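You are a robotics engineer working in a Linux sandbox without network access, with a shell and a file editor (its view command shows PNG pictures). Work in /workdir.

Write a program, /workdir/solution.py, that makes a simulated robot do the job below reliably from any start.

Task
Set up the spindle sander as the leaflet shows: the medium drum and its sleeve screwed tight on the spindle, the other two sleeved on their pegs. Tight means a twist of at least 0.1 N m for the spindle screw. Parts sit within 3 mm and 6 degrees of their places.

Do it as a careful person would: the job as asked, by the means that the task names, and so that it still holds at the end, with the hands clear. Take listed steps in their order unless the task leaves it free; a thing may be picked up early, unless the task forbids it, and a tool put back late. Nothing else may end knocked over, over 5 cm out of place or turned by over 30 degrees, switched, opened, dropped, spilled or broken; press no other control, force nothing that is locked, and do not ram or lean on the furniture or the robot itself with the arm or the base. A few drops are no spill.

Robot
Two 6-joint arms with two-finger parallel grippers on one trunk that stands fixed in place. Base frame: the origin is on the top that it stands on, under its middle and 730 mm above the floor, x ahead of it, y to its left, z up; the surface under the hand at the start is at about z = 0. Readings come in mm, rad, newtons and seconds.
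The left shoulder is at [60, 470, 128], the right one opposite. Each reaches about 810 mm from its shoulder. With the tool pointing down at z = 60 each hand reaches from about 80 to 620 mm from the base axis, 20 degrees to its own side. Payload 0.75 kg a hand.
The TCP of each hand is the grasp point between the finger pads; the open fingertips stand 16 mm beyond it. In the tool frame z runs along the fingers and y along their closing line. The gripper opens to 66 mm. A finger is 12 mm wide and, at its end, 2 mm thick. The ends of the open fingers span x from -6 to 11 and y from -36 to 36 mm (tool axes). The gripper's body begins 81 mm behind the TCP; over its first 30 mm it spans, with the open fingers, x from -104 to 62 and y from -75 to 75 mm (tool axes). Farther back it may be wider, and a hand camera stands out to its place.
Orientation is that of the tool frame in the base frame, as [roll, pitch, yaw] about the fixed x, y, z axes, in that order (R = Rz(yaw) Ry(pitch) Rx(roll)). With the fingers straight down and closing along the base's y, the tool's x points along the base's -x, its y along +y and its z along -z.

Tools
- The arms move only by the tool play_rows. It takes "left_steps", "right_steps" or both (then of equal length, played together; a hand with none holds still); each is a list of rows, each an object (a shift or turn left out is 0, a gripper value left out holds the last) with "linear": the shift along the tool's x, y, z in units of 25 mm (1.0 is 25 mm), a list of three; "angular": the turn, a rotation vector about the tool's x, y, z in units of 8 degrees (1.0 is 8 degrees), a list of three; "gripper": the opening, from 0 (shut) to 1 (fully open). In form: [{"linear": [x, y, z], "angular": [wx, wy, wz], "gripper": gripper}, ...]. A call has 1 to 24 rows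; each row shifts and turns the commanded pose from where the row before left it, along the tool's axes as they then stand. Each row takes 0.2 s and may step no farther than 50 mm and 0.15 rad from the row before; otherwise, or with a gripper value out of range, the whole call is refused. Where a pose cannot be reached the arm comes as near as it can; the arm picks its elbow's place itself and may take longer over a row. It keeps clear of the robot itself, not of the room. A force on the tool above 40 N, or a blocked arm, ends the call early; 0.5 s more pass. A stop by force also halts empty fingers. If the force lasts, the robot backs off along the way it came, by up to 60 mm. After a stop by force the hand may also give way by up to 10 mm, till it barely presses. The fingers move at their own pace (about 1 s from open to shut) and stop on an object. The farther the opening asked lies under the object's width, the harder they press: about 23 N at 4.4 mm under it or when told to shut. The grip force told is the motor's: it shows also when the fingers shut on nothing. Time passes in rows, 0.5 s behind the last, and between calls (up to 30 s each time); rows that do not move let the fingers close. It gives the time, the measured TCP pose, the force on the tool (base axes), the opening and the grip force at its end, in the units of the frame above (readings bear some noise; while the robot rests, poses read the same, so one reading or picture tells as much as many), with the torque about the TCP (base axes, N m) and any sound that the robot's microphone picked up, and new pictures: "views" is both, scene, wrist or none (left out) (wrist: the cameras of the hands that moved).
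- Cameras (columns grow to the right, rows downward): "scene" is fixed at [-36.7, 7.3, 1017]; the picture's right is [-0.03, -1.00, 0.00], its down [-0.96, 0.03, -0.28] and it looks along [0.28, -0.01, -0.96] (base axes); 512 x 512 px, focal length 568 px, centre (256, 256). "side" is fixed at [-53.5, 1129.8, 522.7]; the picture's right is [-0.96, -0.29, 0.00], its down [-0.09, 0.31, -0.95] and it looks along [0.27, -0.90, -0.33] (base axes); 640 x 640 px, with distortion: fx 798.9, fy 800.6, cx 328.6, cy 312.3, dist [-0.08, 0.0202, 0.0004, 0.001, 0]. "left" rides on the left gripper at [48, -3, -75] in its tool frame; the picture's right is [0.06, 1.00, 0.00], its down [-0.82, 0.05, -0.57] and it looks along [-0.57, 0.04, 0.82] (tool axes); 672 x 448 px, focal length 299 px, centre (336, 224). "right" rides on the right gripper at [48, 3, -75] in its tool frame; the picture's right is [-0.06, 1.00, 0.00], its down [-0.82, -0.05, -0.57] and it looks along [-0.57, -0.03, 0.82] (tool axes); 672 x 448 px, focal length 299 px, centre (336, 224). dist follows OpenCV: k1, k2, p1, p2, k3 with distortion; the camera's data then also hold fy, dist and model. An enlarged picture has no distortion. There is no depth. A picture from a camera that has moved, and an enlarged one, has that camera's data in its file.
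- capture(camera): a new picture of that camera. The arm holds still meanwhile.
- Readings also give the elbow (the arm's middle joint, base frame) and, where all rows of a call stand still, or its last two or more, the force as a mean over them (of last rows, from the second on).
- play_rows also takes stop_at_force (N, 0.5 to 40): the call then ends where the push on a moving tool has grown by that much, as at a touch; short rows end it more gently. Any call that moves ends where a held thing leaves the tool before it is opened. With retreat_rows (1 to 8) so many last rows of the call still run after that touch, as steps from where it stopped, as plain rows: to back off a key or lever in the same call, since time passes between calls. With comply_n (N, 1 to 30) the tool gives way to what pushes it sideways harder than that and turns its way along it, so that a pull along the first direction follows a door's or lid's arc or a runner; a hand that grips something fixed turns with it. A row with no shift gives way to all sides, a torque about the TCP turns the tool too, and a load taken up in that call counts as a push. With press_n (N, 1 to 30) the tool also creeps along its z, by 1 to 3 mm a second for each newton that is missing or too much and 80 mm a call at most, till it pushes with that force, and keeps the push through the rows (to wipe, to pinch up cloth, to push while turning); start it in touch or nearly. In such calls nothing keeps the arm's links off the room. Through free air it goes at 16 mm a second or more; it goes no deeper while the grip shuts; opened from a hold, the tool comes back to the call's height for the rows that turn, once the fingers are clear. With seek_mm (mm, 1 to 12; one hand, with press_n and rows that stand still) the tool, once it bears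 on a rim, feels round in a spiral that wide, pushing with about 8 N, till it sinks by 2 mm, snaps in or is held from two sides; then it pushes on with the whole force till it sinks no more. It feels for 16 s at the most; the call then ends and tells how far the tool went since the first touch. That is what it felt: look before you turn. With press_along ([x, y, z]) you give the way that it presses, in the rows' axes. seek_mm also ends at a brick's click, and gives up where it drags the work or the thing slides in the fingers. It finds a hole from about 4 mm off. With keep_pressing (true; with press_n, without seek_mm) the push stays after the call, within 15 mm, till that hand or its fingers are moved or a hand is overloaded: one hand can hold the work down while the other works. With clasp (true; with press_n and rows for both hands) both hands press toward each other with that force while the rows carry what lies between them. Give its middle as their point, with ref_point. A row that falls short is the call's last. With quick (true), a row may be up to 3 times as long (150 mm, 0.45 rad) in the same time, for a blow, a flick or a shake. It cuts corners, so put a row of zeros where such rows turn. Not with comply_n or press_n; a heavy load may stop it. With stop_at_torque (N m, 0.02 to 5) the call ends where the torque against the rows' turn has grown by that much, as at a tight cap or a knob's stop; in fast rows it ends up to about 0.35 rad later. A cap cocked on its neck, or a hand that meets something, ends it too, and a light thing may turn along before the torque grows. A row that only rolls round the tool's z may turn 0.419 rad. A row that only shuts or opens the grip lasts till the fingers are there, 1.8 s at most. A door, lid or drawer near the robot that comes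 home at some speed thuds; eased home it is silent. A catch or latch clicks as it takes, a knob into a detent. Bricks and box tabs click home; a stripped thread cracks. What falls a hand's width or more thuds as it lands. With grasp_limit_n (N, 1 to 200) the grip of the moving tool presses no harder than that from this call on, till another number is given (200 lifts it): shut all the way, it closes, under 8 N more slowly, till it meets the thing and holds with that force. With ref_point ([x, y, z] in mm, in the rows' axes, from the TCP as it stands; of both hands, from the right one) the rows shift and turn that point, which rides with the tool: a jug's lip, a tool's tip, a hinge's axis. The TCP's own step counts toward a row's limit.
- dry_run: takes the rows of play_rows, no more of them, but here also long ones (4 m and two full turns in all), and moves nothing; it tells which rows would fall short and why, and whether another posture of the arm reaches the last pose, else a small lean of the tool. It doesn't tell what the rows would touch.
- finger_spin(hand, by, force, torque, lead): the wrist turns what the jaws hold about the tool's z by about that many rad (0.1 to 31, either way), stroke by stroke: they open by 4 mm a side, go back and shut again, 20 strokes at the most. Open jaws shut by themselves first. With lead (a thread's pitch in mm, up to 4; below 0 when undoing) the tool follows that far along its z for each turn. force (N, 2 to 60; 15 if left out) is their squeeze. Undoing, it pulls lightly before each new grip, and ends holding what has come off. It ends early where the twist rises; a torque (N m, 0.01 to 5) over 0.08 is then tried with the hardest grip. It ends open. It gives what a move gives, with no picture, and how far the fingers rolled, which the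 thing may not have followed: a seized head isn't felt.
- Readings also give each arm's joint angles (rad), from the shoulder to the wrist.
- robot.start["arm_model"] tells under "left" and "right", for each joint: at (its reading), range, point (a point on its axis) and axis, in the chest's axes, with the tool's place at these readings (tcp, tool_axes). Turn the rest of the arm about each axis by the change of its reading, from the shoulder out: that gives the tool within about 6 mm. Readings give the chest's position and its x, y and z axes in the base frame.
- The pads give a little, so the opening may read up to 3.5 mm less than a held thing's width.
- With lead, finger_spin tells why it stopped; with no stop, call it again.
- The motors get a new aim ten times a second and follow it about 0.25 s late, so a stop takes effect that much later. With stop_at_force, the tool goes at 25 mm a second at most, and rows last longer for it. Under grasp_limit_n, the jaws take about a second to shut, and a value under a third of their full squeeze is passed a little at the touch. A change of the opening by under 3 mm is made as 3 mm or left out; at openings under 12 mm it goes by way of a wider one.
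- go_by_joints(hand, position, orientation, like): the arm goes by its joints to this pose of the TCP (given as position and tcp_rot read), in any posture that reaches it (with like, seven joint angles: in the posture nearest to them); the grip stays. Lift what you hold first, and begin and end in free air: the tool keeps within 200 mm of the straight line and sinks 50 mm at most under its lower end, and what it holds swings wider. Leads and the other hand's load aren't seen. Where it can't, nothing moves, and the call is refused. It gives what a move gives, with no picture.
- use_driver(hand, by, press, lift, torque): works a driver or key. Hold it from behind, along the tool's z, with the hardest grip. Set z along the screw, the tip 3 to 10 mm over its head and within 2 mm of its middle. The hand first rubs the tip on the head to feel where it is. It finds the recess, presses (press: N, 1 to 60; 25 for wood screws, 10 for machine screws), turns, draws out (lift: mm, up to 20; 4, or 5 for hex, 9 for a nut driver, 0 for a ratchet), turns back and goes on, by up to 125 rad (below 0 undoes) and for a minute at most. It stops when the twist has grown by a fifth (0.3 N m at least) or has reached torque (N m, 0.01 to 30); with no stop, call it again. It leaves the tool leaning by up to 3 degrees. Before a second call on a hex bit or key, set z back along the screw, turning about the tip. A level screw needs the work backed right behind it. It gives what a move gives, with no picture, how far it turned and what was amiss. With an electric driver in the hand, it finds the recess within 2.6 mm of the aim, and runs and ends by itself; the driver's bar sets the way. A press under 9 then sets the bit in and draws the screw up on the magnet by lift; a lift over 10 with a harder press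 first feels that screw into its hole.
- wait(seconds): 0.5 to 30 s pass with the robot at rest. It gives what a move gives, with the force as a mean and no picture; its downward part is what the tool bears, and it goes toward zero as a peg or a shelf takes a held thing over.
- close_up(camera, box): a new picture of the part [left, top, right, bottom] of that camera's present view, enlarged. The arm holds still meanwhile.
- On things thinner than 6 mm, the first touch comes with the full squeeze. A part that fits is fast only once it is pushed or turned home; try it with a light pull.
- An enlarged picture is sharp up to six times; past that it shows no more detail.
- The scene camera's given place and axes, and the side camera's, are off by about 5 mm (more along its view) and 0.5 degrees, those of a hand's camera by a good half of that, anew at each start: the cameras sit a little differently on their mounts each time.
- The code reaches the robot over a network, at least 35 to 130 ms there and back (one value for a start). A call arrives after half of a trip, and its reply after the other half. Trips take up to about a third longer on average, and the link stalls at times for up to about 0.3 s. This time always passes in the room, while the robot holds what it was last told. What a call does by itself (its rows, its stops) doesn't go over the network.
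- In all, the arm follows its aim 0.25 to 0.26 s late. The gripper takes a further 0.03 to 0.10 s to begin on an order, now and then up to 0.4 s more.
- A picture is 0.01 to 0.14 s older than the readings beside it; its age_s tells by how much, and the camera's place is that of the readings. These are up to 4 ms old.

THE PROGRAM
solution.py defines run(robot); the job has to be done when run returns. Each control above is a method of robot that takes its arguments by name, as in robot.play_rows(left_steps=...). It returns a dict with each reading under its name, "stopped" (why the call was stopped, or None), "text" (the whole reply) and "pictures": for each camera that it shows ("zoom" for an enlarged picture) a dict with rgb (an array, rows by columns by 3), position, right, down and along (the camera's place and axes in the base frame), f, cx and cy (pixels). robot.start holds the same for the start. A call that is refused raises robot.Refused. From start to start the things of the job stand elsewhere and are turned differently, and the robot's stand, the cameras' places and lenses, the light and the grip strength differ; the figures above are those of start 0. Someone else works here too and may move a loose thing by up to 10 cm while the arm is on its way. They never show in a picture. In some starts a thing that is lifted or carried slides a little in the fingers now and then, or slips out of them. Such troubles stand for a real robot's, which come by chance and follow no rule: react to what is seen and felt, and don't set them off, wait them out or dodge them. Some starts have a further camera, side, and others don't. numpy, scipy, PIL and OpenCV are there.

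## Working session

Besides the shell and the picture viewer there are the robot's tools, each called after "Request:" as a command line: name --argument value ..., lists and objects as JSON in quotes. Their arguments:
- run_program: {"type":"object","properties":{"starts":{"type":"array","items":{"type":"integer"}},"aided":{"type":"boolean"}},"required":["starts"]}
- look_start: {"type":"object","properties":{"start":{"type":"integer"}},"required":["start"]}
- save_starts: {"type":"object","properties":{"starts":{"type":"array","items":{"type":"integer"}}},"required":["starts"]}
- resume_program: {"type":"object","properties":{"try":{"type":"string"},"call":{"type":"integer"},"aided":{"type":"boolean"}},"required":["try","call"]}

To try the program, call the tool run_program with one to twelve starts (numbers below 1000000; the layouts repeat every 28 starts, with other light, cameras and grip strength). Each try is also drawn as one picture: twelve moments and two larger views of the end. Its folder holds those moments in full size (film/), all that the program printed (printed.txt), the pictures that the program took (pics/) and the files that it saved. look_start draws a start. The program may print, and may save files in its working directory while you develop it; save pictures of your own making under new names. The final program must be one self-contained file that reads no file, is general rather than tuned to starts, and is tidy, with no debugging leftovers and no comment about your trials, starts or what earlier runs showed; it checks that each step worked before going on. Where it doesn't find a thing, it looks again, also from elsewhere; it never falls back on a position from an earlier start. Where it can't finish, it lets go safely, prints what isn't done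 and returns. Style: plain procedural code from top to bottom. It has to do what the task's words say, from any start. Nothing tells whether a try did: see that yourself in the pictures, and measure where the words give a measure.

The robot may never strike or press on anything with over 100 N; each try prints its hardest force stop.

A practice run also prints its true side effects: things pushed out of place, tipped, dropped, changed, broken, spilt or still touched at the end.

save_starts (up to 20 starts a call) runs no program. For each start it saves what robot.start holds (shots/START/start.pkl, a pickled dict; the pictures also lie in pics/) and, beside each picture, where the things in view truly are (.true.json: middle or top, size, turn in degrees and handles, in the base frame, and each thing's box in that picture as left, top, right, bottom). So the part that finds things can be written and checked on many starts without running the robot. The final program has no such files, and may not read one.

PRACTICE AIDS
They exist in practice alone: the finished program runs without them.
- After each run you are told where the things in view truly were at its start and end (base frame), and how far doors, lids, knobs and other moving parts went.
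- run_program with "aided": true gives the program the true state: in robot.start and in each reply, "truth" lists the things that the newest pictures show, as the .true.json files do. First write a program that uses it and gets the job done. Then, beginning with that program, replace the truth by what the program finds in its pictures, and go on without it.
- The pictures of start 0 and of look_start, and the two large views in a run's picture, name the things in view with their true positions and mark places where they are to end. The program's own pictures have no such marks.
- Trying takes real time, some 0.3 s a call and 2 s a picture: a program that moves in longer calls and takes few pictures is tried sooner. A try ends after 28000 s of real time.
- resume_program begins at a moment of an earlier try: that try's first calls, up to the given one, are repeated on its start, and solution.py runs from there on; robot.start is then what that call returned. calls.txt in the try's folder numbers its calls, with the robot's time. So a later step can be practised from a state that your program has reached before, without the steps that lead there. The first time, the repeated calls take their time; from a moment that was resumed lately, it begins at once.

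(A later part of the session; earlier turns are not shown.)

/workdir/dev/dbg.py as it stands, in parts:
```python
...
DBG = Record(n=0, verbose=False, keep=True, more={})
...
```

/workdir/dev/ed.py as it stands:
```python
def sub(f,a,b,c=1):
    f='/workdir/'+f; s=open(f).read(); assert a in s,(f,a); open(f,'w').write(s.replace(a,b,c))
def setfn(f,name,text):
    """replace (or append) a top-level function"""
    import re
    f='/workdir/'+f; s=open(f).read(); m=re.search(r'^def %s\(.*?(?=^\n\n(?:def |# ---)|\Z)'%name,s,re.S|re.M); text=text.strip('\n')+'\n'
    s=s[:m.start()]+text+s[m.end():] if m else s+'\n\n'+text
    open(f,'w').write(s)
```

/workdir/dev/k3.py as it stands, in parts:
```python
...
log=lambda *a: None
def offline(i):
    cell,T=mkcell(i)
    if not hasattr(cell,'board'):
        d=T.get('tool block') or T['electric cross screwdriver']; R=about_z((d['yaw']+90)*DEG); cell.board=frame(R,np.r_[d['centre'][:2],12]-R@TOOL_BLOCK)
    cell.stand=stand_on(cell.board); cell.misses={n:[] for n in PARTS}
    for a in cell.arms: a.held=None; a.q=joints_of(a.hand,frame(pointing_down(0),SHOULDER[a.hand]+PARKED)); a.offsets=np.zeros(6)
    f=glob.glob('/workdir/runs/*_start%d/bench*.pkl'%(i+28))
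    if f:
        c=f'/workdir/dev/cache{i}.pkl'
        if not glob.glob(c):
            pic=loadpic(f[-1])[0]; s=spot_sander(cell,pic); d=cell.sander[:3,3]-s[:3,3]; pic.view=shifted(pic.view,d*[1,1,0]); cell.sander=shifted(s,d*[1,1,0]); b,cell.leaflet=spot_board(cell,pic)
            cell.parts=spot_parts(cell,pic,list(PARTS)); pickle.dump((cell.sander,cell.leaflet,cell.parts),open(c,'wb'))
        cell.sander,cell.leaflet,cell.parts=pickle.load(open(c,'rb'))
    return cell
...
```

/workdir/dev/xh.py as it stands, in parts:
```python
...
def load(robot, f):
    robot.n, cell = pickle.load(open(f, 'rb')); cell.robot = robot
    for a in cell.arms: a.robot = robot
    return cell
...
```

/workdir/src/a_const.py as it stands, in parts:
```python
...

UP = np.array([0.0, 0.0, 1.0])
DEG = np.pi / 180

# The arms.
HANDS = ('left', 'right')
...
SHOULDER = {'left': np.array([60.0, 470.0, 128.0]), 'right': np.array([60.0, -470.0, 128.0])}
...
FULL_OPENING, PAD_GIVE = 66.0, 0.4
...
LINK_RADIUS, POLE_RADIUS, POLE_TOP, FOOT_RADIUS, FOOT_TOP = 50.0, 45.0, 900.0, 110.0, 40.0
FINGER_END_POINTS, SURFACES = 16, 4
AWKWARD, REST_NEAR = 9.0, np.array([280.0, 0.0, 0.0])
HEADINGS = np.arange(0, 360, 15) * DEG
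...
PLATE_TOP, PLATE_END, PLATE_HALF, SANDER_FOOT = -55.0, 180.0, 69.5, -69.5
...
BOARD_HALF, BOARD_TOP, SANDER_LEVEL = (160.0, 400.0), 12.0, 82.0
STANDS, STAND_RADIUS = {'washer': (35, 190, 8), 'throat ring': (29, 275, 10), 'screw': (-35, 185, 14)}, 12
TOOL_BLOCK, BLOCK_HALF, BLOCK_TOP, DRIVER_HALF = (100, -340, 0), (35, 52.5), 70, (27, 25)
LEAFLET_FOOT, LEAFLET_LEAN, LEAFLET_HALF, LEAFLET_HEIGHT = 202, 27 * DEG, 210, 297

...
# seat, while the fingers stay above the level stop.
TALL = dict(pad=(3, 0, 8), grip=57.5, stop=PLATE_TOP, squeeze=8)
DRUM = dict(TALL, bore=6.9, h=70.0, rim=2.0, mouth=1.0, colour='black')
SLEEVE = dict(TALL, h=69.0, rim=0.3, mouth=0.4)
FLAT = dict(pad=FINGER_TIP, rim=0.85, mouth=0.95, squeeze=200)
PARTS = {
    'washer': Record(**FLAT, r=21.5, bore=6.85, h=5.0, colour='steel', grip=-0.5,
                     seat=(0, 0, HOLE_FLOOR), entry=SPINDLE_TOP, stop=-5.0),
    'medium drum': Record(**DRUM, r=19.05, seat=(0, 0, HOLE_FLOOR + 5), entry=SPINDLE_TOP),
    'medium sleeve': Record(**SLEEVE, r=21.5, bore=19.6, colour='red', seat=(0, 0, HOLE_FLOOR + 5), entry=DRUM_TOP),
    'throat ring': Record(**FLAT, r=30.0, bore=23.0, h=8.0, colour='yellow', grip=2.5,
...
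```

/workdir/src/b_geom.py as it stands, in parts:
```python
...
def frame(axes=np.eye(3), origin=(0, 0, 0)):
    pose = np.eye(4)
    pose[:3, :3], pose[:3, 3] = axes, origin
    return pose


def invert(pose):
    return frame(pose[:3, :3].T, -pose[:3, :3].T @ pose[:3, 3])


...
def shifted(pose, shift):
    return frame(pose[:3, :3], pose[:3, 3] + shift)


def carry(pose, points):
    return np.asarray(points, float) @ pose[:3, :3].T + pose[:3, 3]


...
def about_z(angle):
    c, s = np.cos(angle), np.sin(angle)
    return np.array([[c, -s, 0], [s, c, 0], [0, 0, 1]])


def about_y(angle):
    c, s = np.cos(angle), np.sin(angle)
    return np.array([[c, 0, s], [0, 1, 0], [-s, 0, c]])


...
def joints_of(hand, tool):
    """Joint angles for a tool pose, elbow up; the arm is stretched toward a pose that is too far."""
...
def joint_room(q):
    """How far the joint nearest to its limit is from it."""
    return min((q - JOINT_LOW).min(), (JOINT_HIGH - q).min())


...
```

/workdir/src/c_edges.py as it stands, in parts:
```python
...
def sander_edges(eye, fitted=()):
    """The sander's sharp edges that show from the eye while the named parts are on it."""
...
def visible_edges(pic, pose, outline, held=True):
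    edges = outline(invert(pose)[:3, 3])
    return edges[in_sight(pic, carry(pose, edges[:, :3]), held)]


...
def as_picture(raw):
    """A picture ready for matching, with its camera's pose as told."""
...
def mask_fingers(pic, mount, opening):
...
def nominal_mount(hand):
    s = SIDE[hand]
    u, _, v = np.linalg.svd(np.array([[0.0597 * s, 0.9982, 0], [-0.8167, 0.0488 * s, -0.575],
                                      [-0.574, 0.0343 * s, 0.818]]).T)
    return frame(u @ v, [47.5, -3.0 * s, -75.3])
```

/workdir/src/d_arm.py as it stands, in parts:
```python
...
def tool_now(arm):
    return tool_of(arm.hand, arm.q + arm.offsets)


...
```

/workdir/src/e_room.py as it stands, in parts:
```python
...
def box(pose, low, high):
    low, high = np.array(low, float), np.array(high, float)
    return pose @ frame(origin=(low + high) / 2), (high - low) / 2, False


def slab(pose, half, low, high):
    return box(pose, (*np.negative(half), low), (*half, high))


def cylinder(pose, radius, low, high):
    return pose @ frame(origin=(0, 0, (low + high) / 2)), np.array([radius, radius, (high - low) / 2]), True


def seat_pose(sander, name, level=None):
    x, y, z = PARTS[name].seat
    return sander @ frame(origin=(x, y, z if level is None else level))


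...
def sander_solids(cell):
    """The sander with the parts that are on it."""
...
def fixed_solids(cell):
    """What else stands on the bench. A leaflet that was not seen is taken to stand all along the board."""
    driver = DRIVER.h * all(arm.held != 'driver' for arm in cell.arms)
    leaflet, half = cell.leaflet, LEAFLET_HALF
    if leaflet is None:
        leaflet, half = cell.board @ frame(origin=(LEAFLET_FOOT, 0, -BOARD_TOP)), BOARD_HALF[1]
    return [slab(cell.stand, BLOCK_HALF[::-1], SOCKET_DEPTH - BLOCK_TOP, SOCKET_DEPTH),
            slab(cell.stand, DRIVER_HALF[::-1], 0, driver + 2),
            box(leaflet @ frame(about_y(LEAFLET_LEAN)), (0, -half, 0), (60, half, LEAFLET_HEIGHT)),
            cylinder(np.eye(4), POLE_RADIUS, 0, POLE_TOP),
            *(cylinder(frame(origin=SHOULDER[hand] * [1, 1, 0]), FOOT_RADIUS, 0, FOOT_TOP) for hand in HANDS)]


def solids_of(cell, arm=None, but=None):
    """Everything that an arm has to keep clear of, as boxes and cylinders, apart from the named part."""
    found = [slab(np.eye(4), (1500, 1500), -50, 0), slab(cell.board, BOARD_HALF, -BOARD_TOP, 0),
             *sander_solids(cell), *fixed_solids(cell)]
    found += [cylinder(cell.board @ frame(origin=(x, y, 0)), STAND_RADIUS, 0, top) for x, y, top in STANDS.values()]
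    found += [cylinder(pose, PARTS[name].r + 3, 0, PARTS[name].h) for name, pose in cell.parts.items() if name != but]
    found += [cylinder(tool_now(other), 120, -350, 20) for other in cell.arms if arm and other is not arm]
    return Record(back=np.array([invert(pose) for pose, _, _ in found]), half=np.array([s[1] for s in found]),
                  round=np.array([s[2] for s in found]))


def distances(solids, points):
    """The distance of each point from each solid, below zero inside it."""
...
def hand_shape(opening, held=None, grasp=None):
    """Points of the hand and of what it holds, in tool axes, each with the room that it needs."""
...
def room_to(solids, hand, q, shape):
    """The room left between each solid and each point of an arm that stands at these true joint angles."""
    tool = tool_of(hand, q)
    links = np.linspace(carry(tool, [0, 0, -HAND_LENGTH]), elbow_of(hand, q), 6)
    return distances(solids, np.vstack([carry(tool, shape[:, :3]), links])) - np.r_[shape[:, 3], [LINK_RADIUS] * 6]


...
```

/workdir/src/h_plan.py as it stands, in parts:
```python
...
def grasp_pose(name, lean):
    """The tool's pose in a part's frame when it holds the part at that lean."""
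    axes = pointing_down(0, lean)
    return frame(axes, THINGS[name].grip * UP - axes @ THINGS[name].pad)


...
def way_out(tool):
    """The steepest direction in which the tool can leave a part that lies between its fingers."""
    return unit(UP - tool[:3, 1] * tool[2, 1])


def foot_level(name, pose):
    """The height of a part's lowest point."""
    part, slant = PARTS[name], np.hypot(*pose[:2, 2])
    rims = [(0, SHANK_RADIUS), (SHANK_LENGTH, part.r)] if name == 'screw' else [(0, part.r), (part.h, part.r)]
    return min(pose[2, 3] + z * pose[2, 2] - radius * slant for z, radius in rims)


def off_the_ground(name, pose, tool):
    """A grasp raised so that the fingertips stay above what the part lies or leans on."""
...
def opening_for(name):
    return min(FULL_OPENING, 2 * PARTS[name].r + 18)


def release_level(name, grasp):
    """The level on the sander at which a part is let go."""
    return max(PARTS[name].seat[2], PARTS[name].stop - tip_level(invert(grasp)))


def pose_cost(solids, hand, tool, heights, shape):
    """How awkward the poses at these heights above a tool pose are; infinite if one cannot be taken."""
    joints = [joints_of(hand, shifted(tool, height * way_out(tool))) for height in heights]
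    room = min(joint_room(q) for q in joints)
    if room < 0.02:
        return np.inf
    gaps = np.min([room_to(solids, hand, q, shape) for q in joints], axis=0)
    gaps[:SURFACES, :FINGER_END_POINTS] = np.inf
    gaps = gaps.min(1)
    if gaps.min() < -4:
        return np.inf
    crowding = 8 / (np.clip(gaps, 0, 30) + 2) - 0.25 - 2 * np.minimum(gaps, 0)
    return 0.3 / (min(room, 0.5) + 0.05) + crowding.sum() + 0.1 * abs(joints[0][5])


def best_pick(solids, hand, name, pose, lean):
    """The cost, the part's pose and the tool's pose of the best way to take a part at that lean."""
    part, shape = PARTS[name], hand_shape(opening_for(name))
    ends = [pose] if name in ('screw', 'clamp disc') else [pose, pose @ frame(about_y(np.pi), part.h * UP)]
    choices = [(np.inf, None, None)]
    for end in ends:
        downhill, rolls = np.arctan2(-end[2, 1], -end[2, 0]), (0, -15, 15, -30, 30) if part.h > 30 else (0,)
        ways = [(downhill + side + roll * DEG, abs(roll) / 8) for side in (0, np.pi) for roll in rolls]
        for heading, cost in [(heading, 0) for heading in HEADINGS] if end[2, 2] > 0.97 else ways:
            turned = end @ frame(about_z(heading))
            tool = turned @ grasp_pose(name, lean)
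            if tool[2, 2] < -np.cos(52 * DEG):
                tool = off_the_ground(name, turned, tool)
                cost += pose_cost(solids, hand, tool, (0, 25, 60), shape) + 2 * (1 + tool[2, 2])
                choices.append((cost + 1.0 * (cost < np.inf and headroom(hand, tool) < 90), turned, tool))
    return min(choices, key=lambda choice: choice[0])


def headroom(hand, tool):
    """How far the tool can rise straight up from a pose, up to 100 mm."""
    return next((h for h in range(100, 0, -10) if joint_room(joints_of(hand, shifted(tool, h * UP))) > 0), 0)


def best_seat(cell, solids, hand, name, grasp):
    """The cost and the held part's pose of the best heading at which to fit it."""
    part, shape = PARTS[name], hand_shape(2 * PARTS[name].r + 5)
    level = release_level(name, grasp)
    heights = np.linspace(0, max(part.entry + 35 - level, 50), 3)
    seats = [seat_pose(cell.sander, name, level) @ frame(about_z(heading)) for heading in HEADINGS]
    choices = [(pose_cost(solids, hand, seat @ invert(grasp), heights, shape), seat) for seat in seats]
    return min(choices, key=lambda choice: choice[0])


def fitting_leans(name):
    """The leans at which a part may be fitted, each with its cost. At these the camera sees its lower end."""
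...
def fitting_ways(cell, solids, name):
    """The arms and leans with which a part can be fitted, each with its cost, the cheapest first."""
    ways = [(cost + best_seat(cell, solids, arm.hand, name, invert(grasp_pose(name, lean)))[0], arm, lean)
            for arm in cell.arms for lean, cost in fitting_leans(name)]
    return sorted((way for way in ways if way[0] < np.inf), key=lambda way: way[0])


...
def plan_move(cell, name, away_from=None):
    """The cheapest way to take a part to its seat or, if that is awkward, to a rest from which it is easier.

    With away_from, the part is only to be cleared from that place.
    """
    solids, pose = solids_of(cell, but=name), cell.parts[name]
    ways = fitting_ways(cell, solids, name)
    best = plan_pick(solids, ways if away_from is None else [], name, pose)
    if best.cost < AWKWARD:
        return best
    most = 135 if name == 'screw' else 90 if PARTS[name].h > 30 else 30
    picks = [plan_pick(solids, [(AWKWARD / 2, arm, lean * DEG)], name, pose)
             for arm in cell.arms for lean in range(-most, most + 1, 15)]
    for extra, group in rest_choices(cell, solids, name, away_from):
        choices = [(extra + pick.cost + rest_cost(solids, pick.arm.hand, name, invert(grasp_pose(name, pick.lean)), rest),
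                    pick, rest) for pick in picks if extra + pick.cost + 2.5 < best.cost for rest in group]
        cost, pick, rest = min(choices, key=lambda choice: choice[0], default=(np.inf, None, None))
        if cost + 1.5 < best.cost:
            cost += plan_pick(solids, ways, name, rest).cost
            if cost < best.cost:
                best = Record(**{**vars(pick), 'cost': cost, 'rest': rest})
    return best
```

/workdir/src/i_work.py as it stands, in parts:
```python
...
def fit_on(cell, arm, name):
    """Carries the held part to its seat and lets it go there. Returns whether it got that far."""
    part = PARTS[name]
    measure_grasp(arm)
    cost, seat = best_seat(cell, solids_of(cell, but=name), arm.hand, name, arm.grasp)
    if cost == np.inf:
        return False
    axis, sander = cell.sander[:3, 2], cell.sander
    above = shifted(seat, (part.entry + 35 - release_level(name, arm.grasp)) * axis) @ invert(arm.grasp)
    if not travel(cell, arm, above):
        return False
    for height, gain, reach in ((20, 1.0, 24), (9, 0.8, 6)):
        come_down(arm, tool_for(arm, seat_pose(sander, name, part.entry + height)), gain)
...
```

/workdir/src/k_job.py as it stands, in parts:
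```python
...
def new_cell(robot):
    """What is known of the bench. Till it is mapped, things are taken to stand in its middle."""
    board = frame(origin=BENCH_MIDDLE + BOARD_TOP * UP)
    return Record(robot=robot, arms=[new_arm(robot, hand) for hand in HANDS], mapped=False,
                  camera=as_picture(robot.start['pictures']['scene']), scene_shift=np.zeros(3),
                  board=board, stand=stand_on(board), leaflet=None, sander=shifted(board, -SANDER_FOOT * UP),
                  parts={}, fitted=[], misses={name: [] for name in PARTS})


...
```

View /workdir/v/m.png

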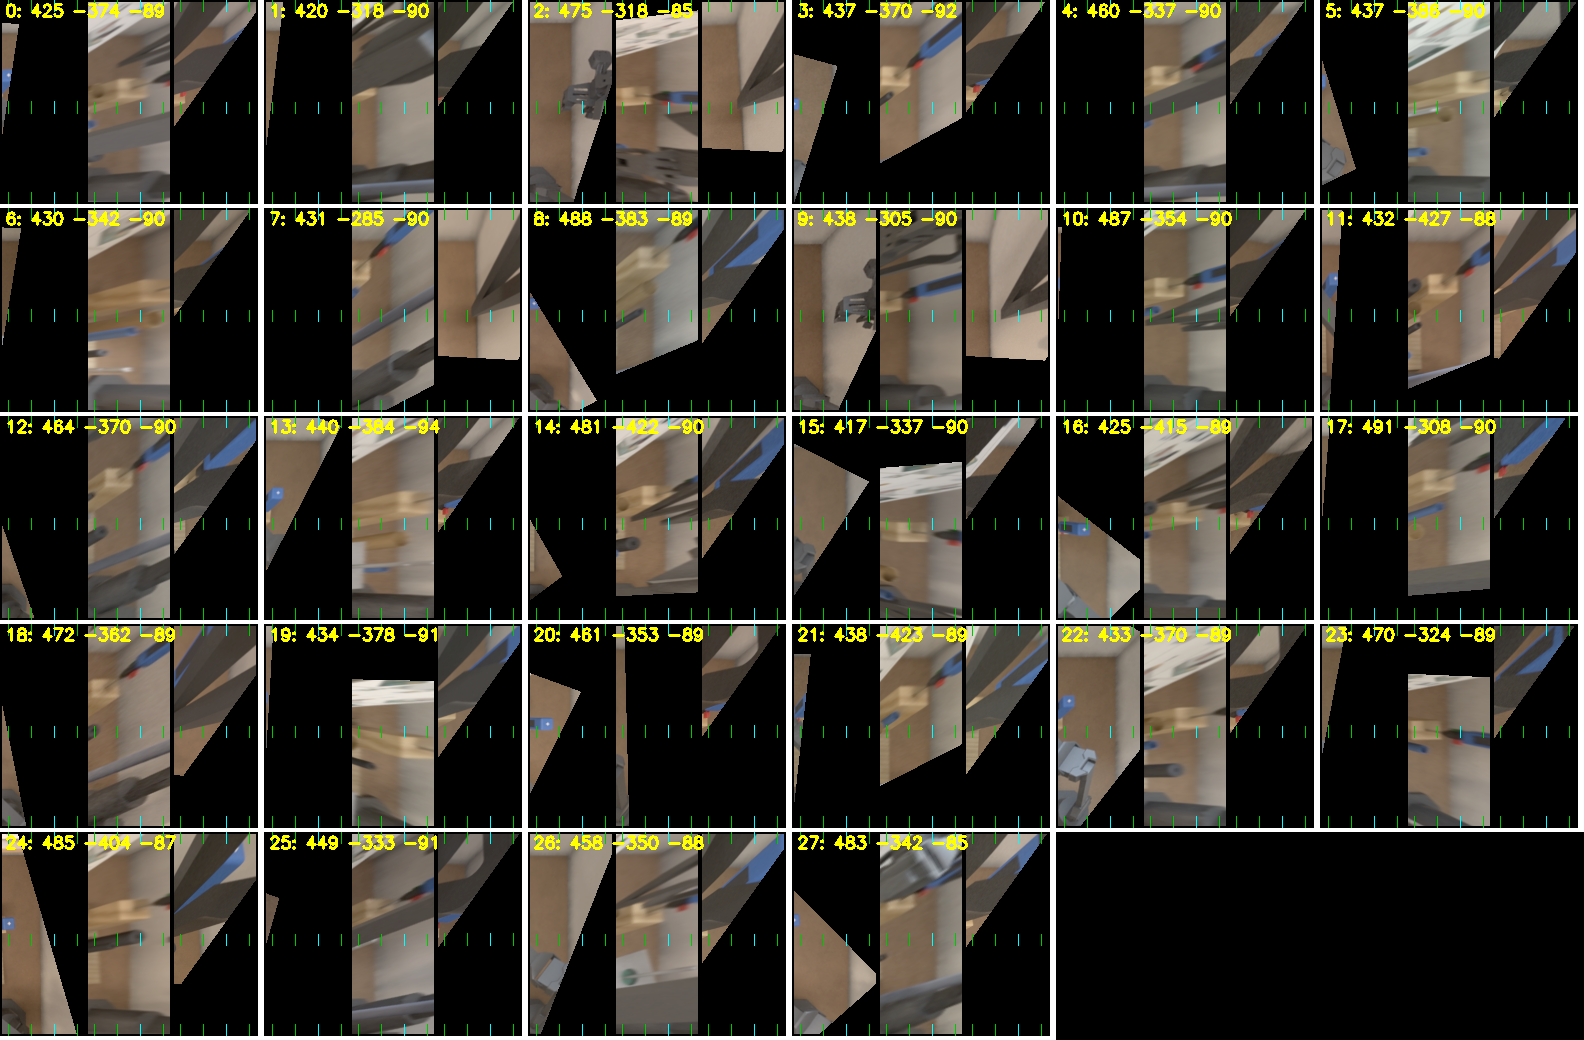

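```bash
cd /workdir
cat dev/ed.py; cat > /tmp/e1.py <<'E'
exec(open('/workdir/dev/ed.py').read())
sub('src/a_const.py',"FINGER_END_POINTS, SURFACES = 16, 4","TURRET_RADIUS, TURRET_TOP = 80.0, 300.0\nFINGER_END_POINTS, SURFACES = 16, 4")
sub('src/a_const.py',"LEAFLET_FOOT, LEAFLET_LEAN","RIGHT_WALL, BACK_WALL = -612, 380\nLEAFLET_FOOT, LEAFLET_LEAN")
sub('src/a_const.py',"UP = np.array([0.0, 0.0, 1.0])\nDEG = np.pi / 180","UP = np.array([0.0, 0.0, 1.0])\nDEG = np.pi / 180\nUPRIGHT = np.cos(2.5 * DEG)")
sub('src/a_const.py',"TALL = dict(pad=(3, 0, 8), grip=57.5, stop=PLATE_TOP, squeeze=8)","TALL = dict(pad=(3, 0, 8), grip=57.5, stop=PLATE_TOP)")
sub('src/a_const.py',"mouth=1.0, colour='black')","mouth=1.0, colour='black', squeeze=14)")
sub('src/a_const.py',"rim=0.3, mouth=0.4)","rim=0.3, mouth=0.4, squeeze=8)")

sub('src/e_room.py',"""            *(cylinder(frame(origin=SHOULDER[hand] * [1, 1, 0]), FOOT_RADIUS, 0, FOOT_TOP) for hand in HANDS)]""",
"""            *(cylinder(frame(origin=SHOULDER[hand] * [1, 1, 0]), radius, 0, top) for hand in HANDS
              for radius, top in ((FOOT_RADIUS, FOOT_TOP), (TURRET_RADIUS, TURRET_TOP)))]""")
setfn('src/e_room.py','solids_of','''def solids_of(cell, arm=None, but=None):
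    """Everything that an arm has to keep clear of, as boxes and cylinders, apart from the named part."""
    middle = frame(origin=cell.board[:3, 3])
    found = [slab(np.eye(4), (1500, 1500), -50, 0), slab(cell.board, BOARD_HALF, -BOARD_TOP, 0),
             *sander_solids(cell), *fixed_solids(cell),
             box(middle, (-900, -1500, -50), (900, RIGHT_WALL, 1500)), box(middle, (BACK_WALL, -900, -50), (900, 900, 1500))]
    found += [cylinder(cell.board @ frame(origin=(x, y, 0)), STAND_RADIUS, 0, top) for x, y, top in STANDS.values()]
    found += [cylinder(pose, PARTS[name].r + 3, 0, PARTS[name].h) for name, pose in cell.parts.items() if name != but]
    found += [cylinder(tool_now(other), 120, -350, 20) for other in cell.arms if arm and other is not arm]
    return Record(back=np.array([invert(pose) for pose, _, _ in found]), half=np.array([s[1] for s in found]),
                  round=np.array([s[2] for s in found]), shunned=cell.shunned)
''')

sub('src/h_plan.py','''def foot_level(''','''def way_back(tool):
    """The direction in which the tool backs off a part so that its camera keeps that in view."""
    return -tool[:3, 2] if tool[2, 0] < 0 else way_out(tool)


def foot_level(''')
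setfn('src/h_plan.py','pose_cost','''def pose_cost(solids, hand, tool, heights, shape):
    """How awkward the poses at these heights above a tool pose are; infinite if one cannot be taken."""
    joints = [joints_of(hand, shifted(tool, height * way_out(tool))) for height in heights]
    room = min(joint_room(q) for q in joints)
    if room < 0.02:
        return np.inf
    gaps = np.min([room_to(solids, hand, q, shape) for q in joints], axis=0)
    ends = carry(tool, shape[:FINGER_END_POINTS, :3])
    for back, half, row in zip(solids.back[:SURFACES], solids.half, gaps):
        row[:FINGER_END_POINTS][carry(back, ends)[:, 2] > half[2] - 5] = np.inf
    gaps = gaps.min(1)
    if gaps.min() < -4:
        return np.inf
    crowding = 8 / (np.clip(gaps, 0, 30) + 2) - 0.25 - 2 * np.minimum(gaps, 0)
    failures = sum(other == hand and np.abs(q - joints[0]).max() < 0.25 for other, q in solids.shunned)
    return 0.3 / (min(room, 0.5) + 0.05) + crowding.sum() + 0.1 * abs(joints[0][5]) + 2 * failures ** 2


def shun(cell, arm, tool):
    """Notes a pose at which something went wrong, so that other ways are preferred."""
    log('shun', arm.hand)  #DBG
    cell.shunned.append((arm.hand, joints_of(arm.hand, tool)))
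''')
setfn('src/h_plan.py','best_pick','''def best_pick(solids, hand, name, pose, lean):
    """The cost, the part's pose and the tool's pose of the best way to take a part at that lean."""
    part, shape = PARTS[name], hand_shape(opening_for(name))
    ends = [pose] if name in ('screw', 'clamp disc') else [pose, pose @ frame(about_y(np.pi), part.h * UP)]
    choices = [(np.inf, None, None)]
    for end in ends:
        for heading in np.arctan2(-end[2, 1], -end[2, 0]) + HEADINGS:
            turned = end @ frame(about_z(heading))
            tool = turned @ grasp_pose(name, lean)
            if tool[2, 2] < -np.cos(52 * DEG) and abs(tool[2, 1]) < (0.51 if part.h > 30 else 0.13):
                tool = off_the_ground(name, turned, tool)
                cost = pose_cost(solids, hand, tool, (0, 25, 60), shape) + 2 * (1 + tool[2, 2]) + 7.5 * abs(tool[2, 1])
                choices.append((cost + 1.0 * (cost < np.inf and headroom(hand, tool) < 90), turned, tool))
    return min(choices, key=lambda choice: choice[0])
''')
setfn('src/h_plan.py','headroom','''def headroom(hand, tool, way=UP):
    """How far the tool can go one way from a pose, up to 100 mm."""
    return next((h for h in range(100, 0, -10) if joint_room(joints_of(hand, shifted(tool, h * way))) > 0), 0)


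def look_pose(solids, hand, tool):
    """The pose backed off from a grasp, from which the camera overlooks the part and what is round it."""
    way, shape = way_back(tool), hand_shape(FULL_OPENING)
    poses = [shifted(tool, rise * way_out(tool) + (100 - rise) * way) for rise in (0, 25, 50)]
    poses += [shifted(tool, height * way_out(tool)) for height in (80, 70)]
    costs = [pose_cost(solids, hand, pose, (0,), shape) + i for i, pose in enumerate(poses)]
    return poses[np.argmin(costs)] if min(costs) < np.inf else shifted(tool, 60 * way_out(tool))
''')
setfn('src/h_plan.py','best_seat','''def best_seat(cell, solids, arm, name, grasp):
    """The cost and the held part's pose of the best heading at which to fit it with the sander in view."""
    part, shape = PARTS[name], hand_shape(2 * PARTS[name].r + 5)
    level = release_level(name, grasp)
    heights = np.linspace(0, max(part.entry + 35 - level, 50), 3)
    pic = Record(**{**vars(arm.camera), 'free': arm.camera.free.copy(), 'held': (name, invert(arm.mount) @ grasp)})
    mask_fingers(pic, arm.mount, 2 * part.r)
    seats = [seat_pose(cell.sander, name, level) @ frame(about_z(heading)) for heading in HEADINGS]
    best = np.inf, None
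    for cost, seat in sorted(((pose_cost(solids, arm.hand, seat @ invert(grasp), heights, shape), seat) for seat in seats),
                             key=lambda choice: choice[0]):
        if cost < best[0]:
            views = [seat @ frame(origin=(part.entry + h - level) * UP) @ invert(grasp) @ arm.mount for h in (-5, 20)]
            count = min(len(visible_edges(pic, invert(view) @ cell.sander, lambda eye: sander_edges(eye, cell.fitted)))
                        for view in views)
            DBG.count = count  #DBG
            if count > 34 and cost + (45 / count) ** 4 < best[0]:
                best = cost + (45 / count) ** 4, seat
    return best
''')
sub('src/h_plan.py',"best_seat(cell, solids, arm.hand, name,","best_seat(cell, solids, arm, name,")
sub('src/i_work.py',"best_seat(cell, solids_of(cell, but=name), arm.hand, name,","best_seat(cell, solids_of(cell, but=name), arm, name,")
sub('src/h_plan.py',"most = 135 if name == 'screw' else 90 if PARTS[name].h > 30 else 30","most = 135 if name == 'screw' else 90 if PARTS[name].h > 30 else 45")
sub('src/k_job.py',"parts={}, fitted=[],","parts={}, fitted=[], shunned=[],")
E
python3 /tmp/e1.py; cat dev/k2.py | head -40; sed -i 's/cell.stand=stand_on(cell.board);/cell.stand=stand_on(cell.board); cell.shunned=[];/' dev/k3.py
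```

```text
def sub(f,a,b,c=1):
    f='/workdir/'+f; s=open(f).read(); assert a in s,(f,a); open(f,'w').write(s.replace(a,b,c))
def setfn(f,name,text):
    """replace (or append) a top-level function"""
    import re
    f='/workdir/'+f; s=open(f).read(); m=re.search(r'^def %s\(.*?(?=^\n\n(?:def |# ---)|\Z)'%name,s,re.S|re.M); text=text.strip('\n')+'\n'
    s=s[:m.start()]+text+s[m.end():] if m else s+'\n\n'+text
    open(f,'w').write(s)
exec(open('/workdir/dev/lib.py').read())
exec(open('/workdir/dev/tr.py').read().split('def save_scene')[0])
def truth(i):
    T={}
    for f in glob.glob(f'/workdir/shots/{i}/pics/*.true.json'):
        t=json.load(open(f)); t=t if isinstance(t,list) else t.get('things',t)
        T.update({x['name']:x for x in t})
    return T
def mkcell(i):
    T=truth(i); cell=Record(arms=[Record(hand=h) for h in HANDS],fitted=[],parts={},leaflet=None); truth_survey(cell,list(T.values())); return cell,T
if __name__=='__main__':
  for i in range(28):
    cell,T=mkcell(i); d=T['electric cross screwdriver']; D=frame(about_z((d['yaw']+90)*DEG),[*d['centre'][:2],18])
    out=[]
    for lean in (-60,-70,-80):
      for hd in (90,-90):
        ax=pointing_down((hd+180)*DEG,lean*DEG); g=frame(ax,185*UP-ax@[3,0,6])
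        r=min(joint_room(joints_of('right',shifted(D@g,h*UP))) for h in (0,50,100))
        out.append('%d/%d %.2f'%(lean,hd,r))
      best=max((min(joint_room(joints_of('right',cell.sander@frame(about_z(h),(0,0,76+z))@g)) for z in (-10,40)),round(h/DEG)) for h in HEADINGS)
      out.append('S%.2f |'%best[0])
    print(i,*out)
```

```bash
cd /workdir; python3 - <<'E'
exec(open('/workdir/dev/ed.py').read())
sub('dev/k3.py',"for a in cell.arms: a.held=None;","S=pickle.load(open('/workdir/shots/0/start.pkl','rb'))\n    for a in cell.arms: a.camera=as_picture(S['pictures'][a.hand]); a.mount=nominal_mount(a.hand); a.held=None;")
E
cat > dev/k5.py <<'E'
exec(open('/workdir/dev/k3.py').read().split("if __name__=='__main__':\n  for i in map")[0])
cell=offline(0); arm=cell.arms[1]
for name in PARTS:
    part=PARTS[name]; out=[]
    for lean,_ in fitting_leans(name):
        grasp=invert(grasp_pose(name,lean))
        pic = Record(**{**vars(arm.camera), 'free': arm.camera.free.copy(), 'held': (name, invert(arm.mount) @ grasp)}); mask_fingers(pic, arm.mount, 2 * part.r)
        c=[min(len(visible_edges(pic,invert(seat_pose(cell.sander,name,part.entry+h)@frame(about_z(a))@invert(grasp)@arm.mount)@cell.sander,lambda e:sander_edges(e,cell.fitted))) for h in (-5,20)) for a in HEADINGS]
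        out.append('%d:%d-%d'%(round(lean/DEG),min(c),max(c)))
    print(name,*out); cell.fitted.append(name)
E
python3 dev/k5.py
```

```text
washer -30:63-137 -22:41-108 -15:54-113 -8:61-113 0:53-109 8:49-101 15:44-98 22:41-90 30:42-79
medium drum -60:37-47 -52:43-89 -45:55-125 -30:68-148 0:52-117 8:53-126 15:40-109 22:28-85 30:20-66
medium sleeve -60:39-49 -52:45-87 -45:50-121 -30:71-147 0:51-115 8:52-125 15:38-108 22:27-85 30:19-62
throat ring -30:79-141 -22:45-122 -15:45-108 -8:35-99 0:45-95 8:46-95 15:41-94 22:36-84 30:29-70
clamp disc -30:59-129 -22:41-107 -15:55-116 -8:60-112 0:55-111 8:51-102 15:44-104 22:43-93 30:36-76
screw -62:16-72 -58:28-98 -54:39-107 -50:50-115 -46:53-125 -42:56-127
large drum -60:37-105 -52:36-101 -45:28-82 -30:33-65 0:45-109 8:44-93 15:23-74 22:14-68 30:4-52
small drum -60:24-97 -52:29-90 -45:23-93 -30:28-70 0:45-85 8:41-85 15:37-80 22:20-76 30:6-66
large sleeve -60:38-90 -52:33-104 -45:27-88 -30:28-56 0:42-89 8:36-82 15:15-70 22:6-59 30:0-59
small sleeve -60:28-108 -52:31-94 -45:31-88 -30:32-73 0:44-87 8:34-90 15:20-82 22:9-76 30:1-76
```

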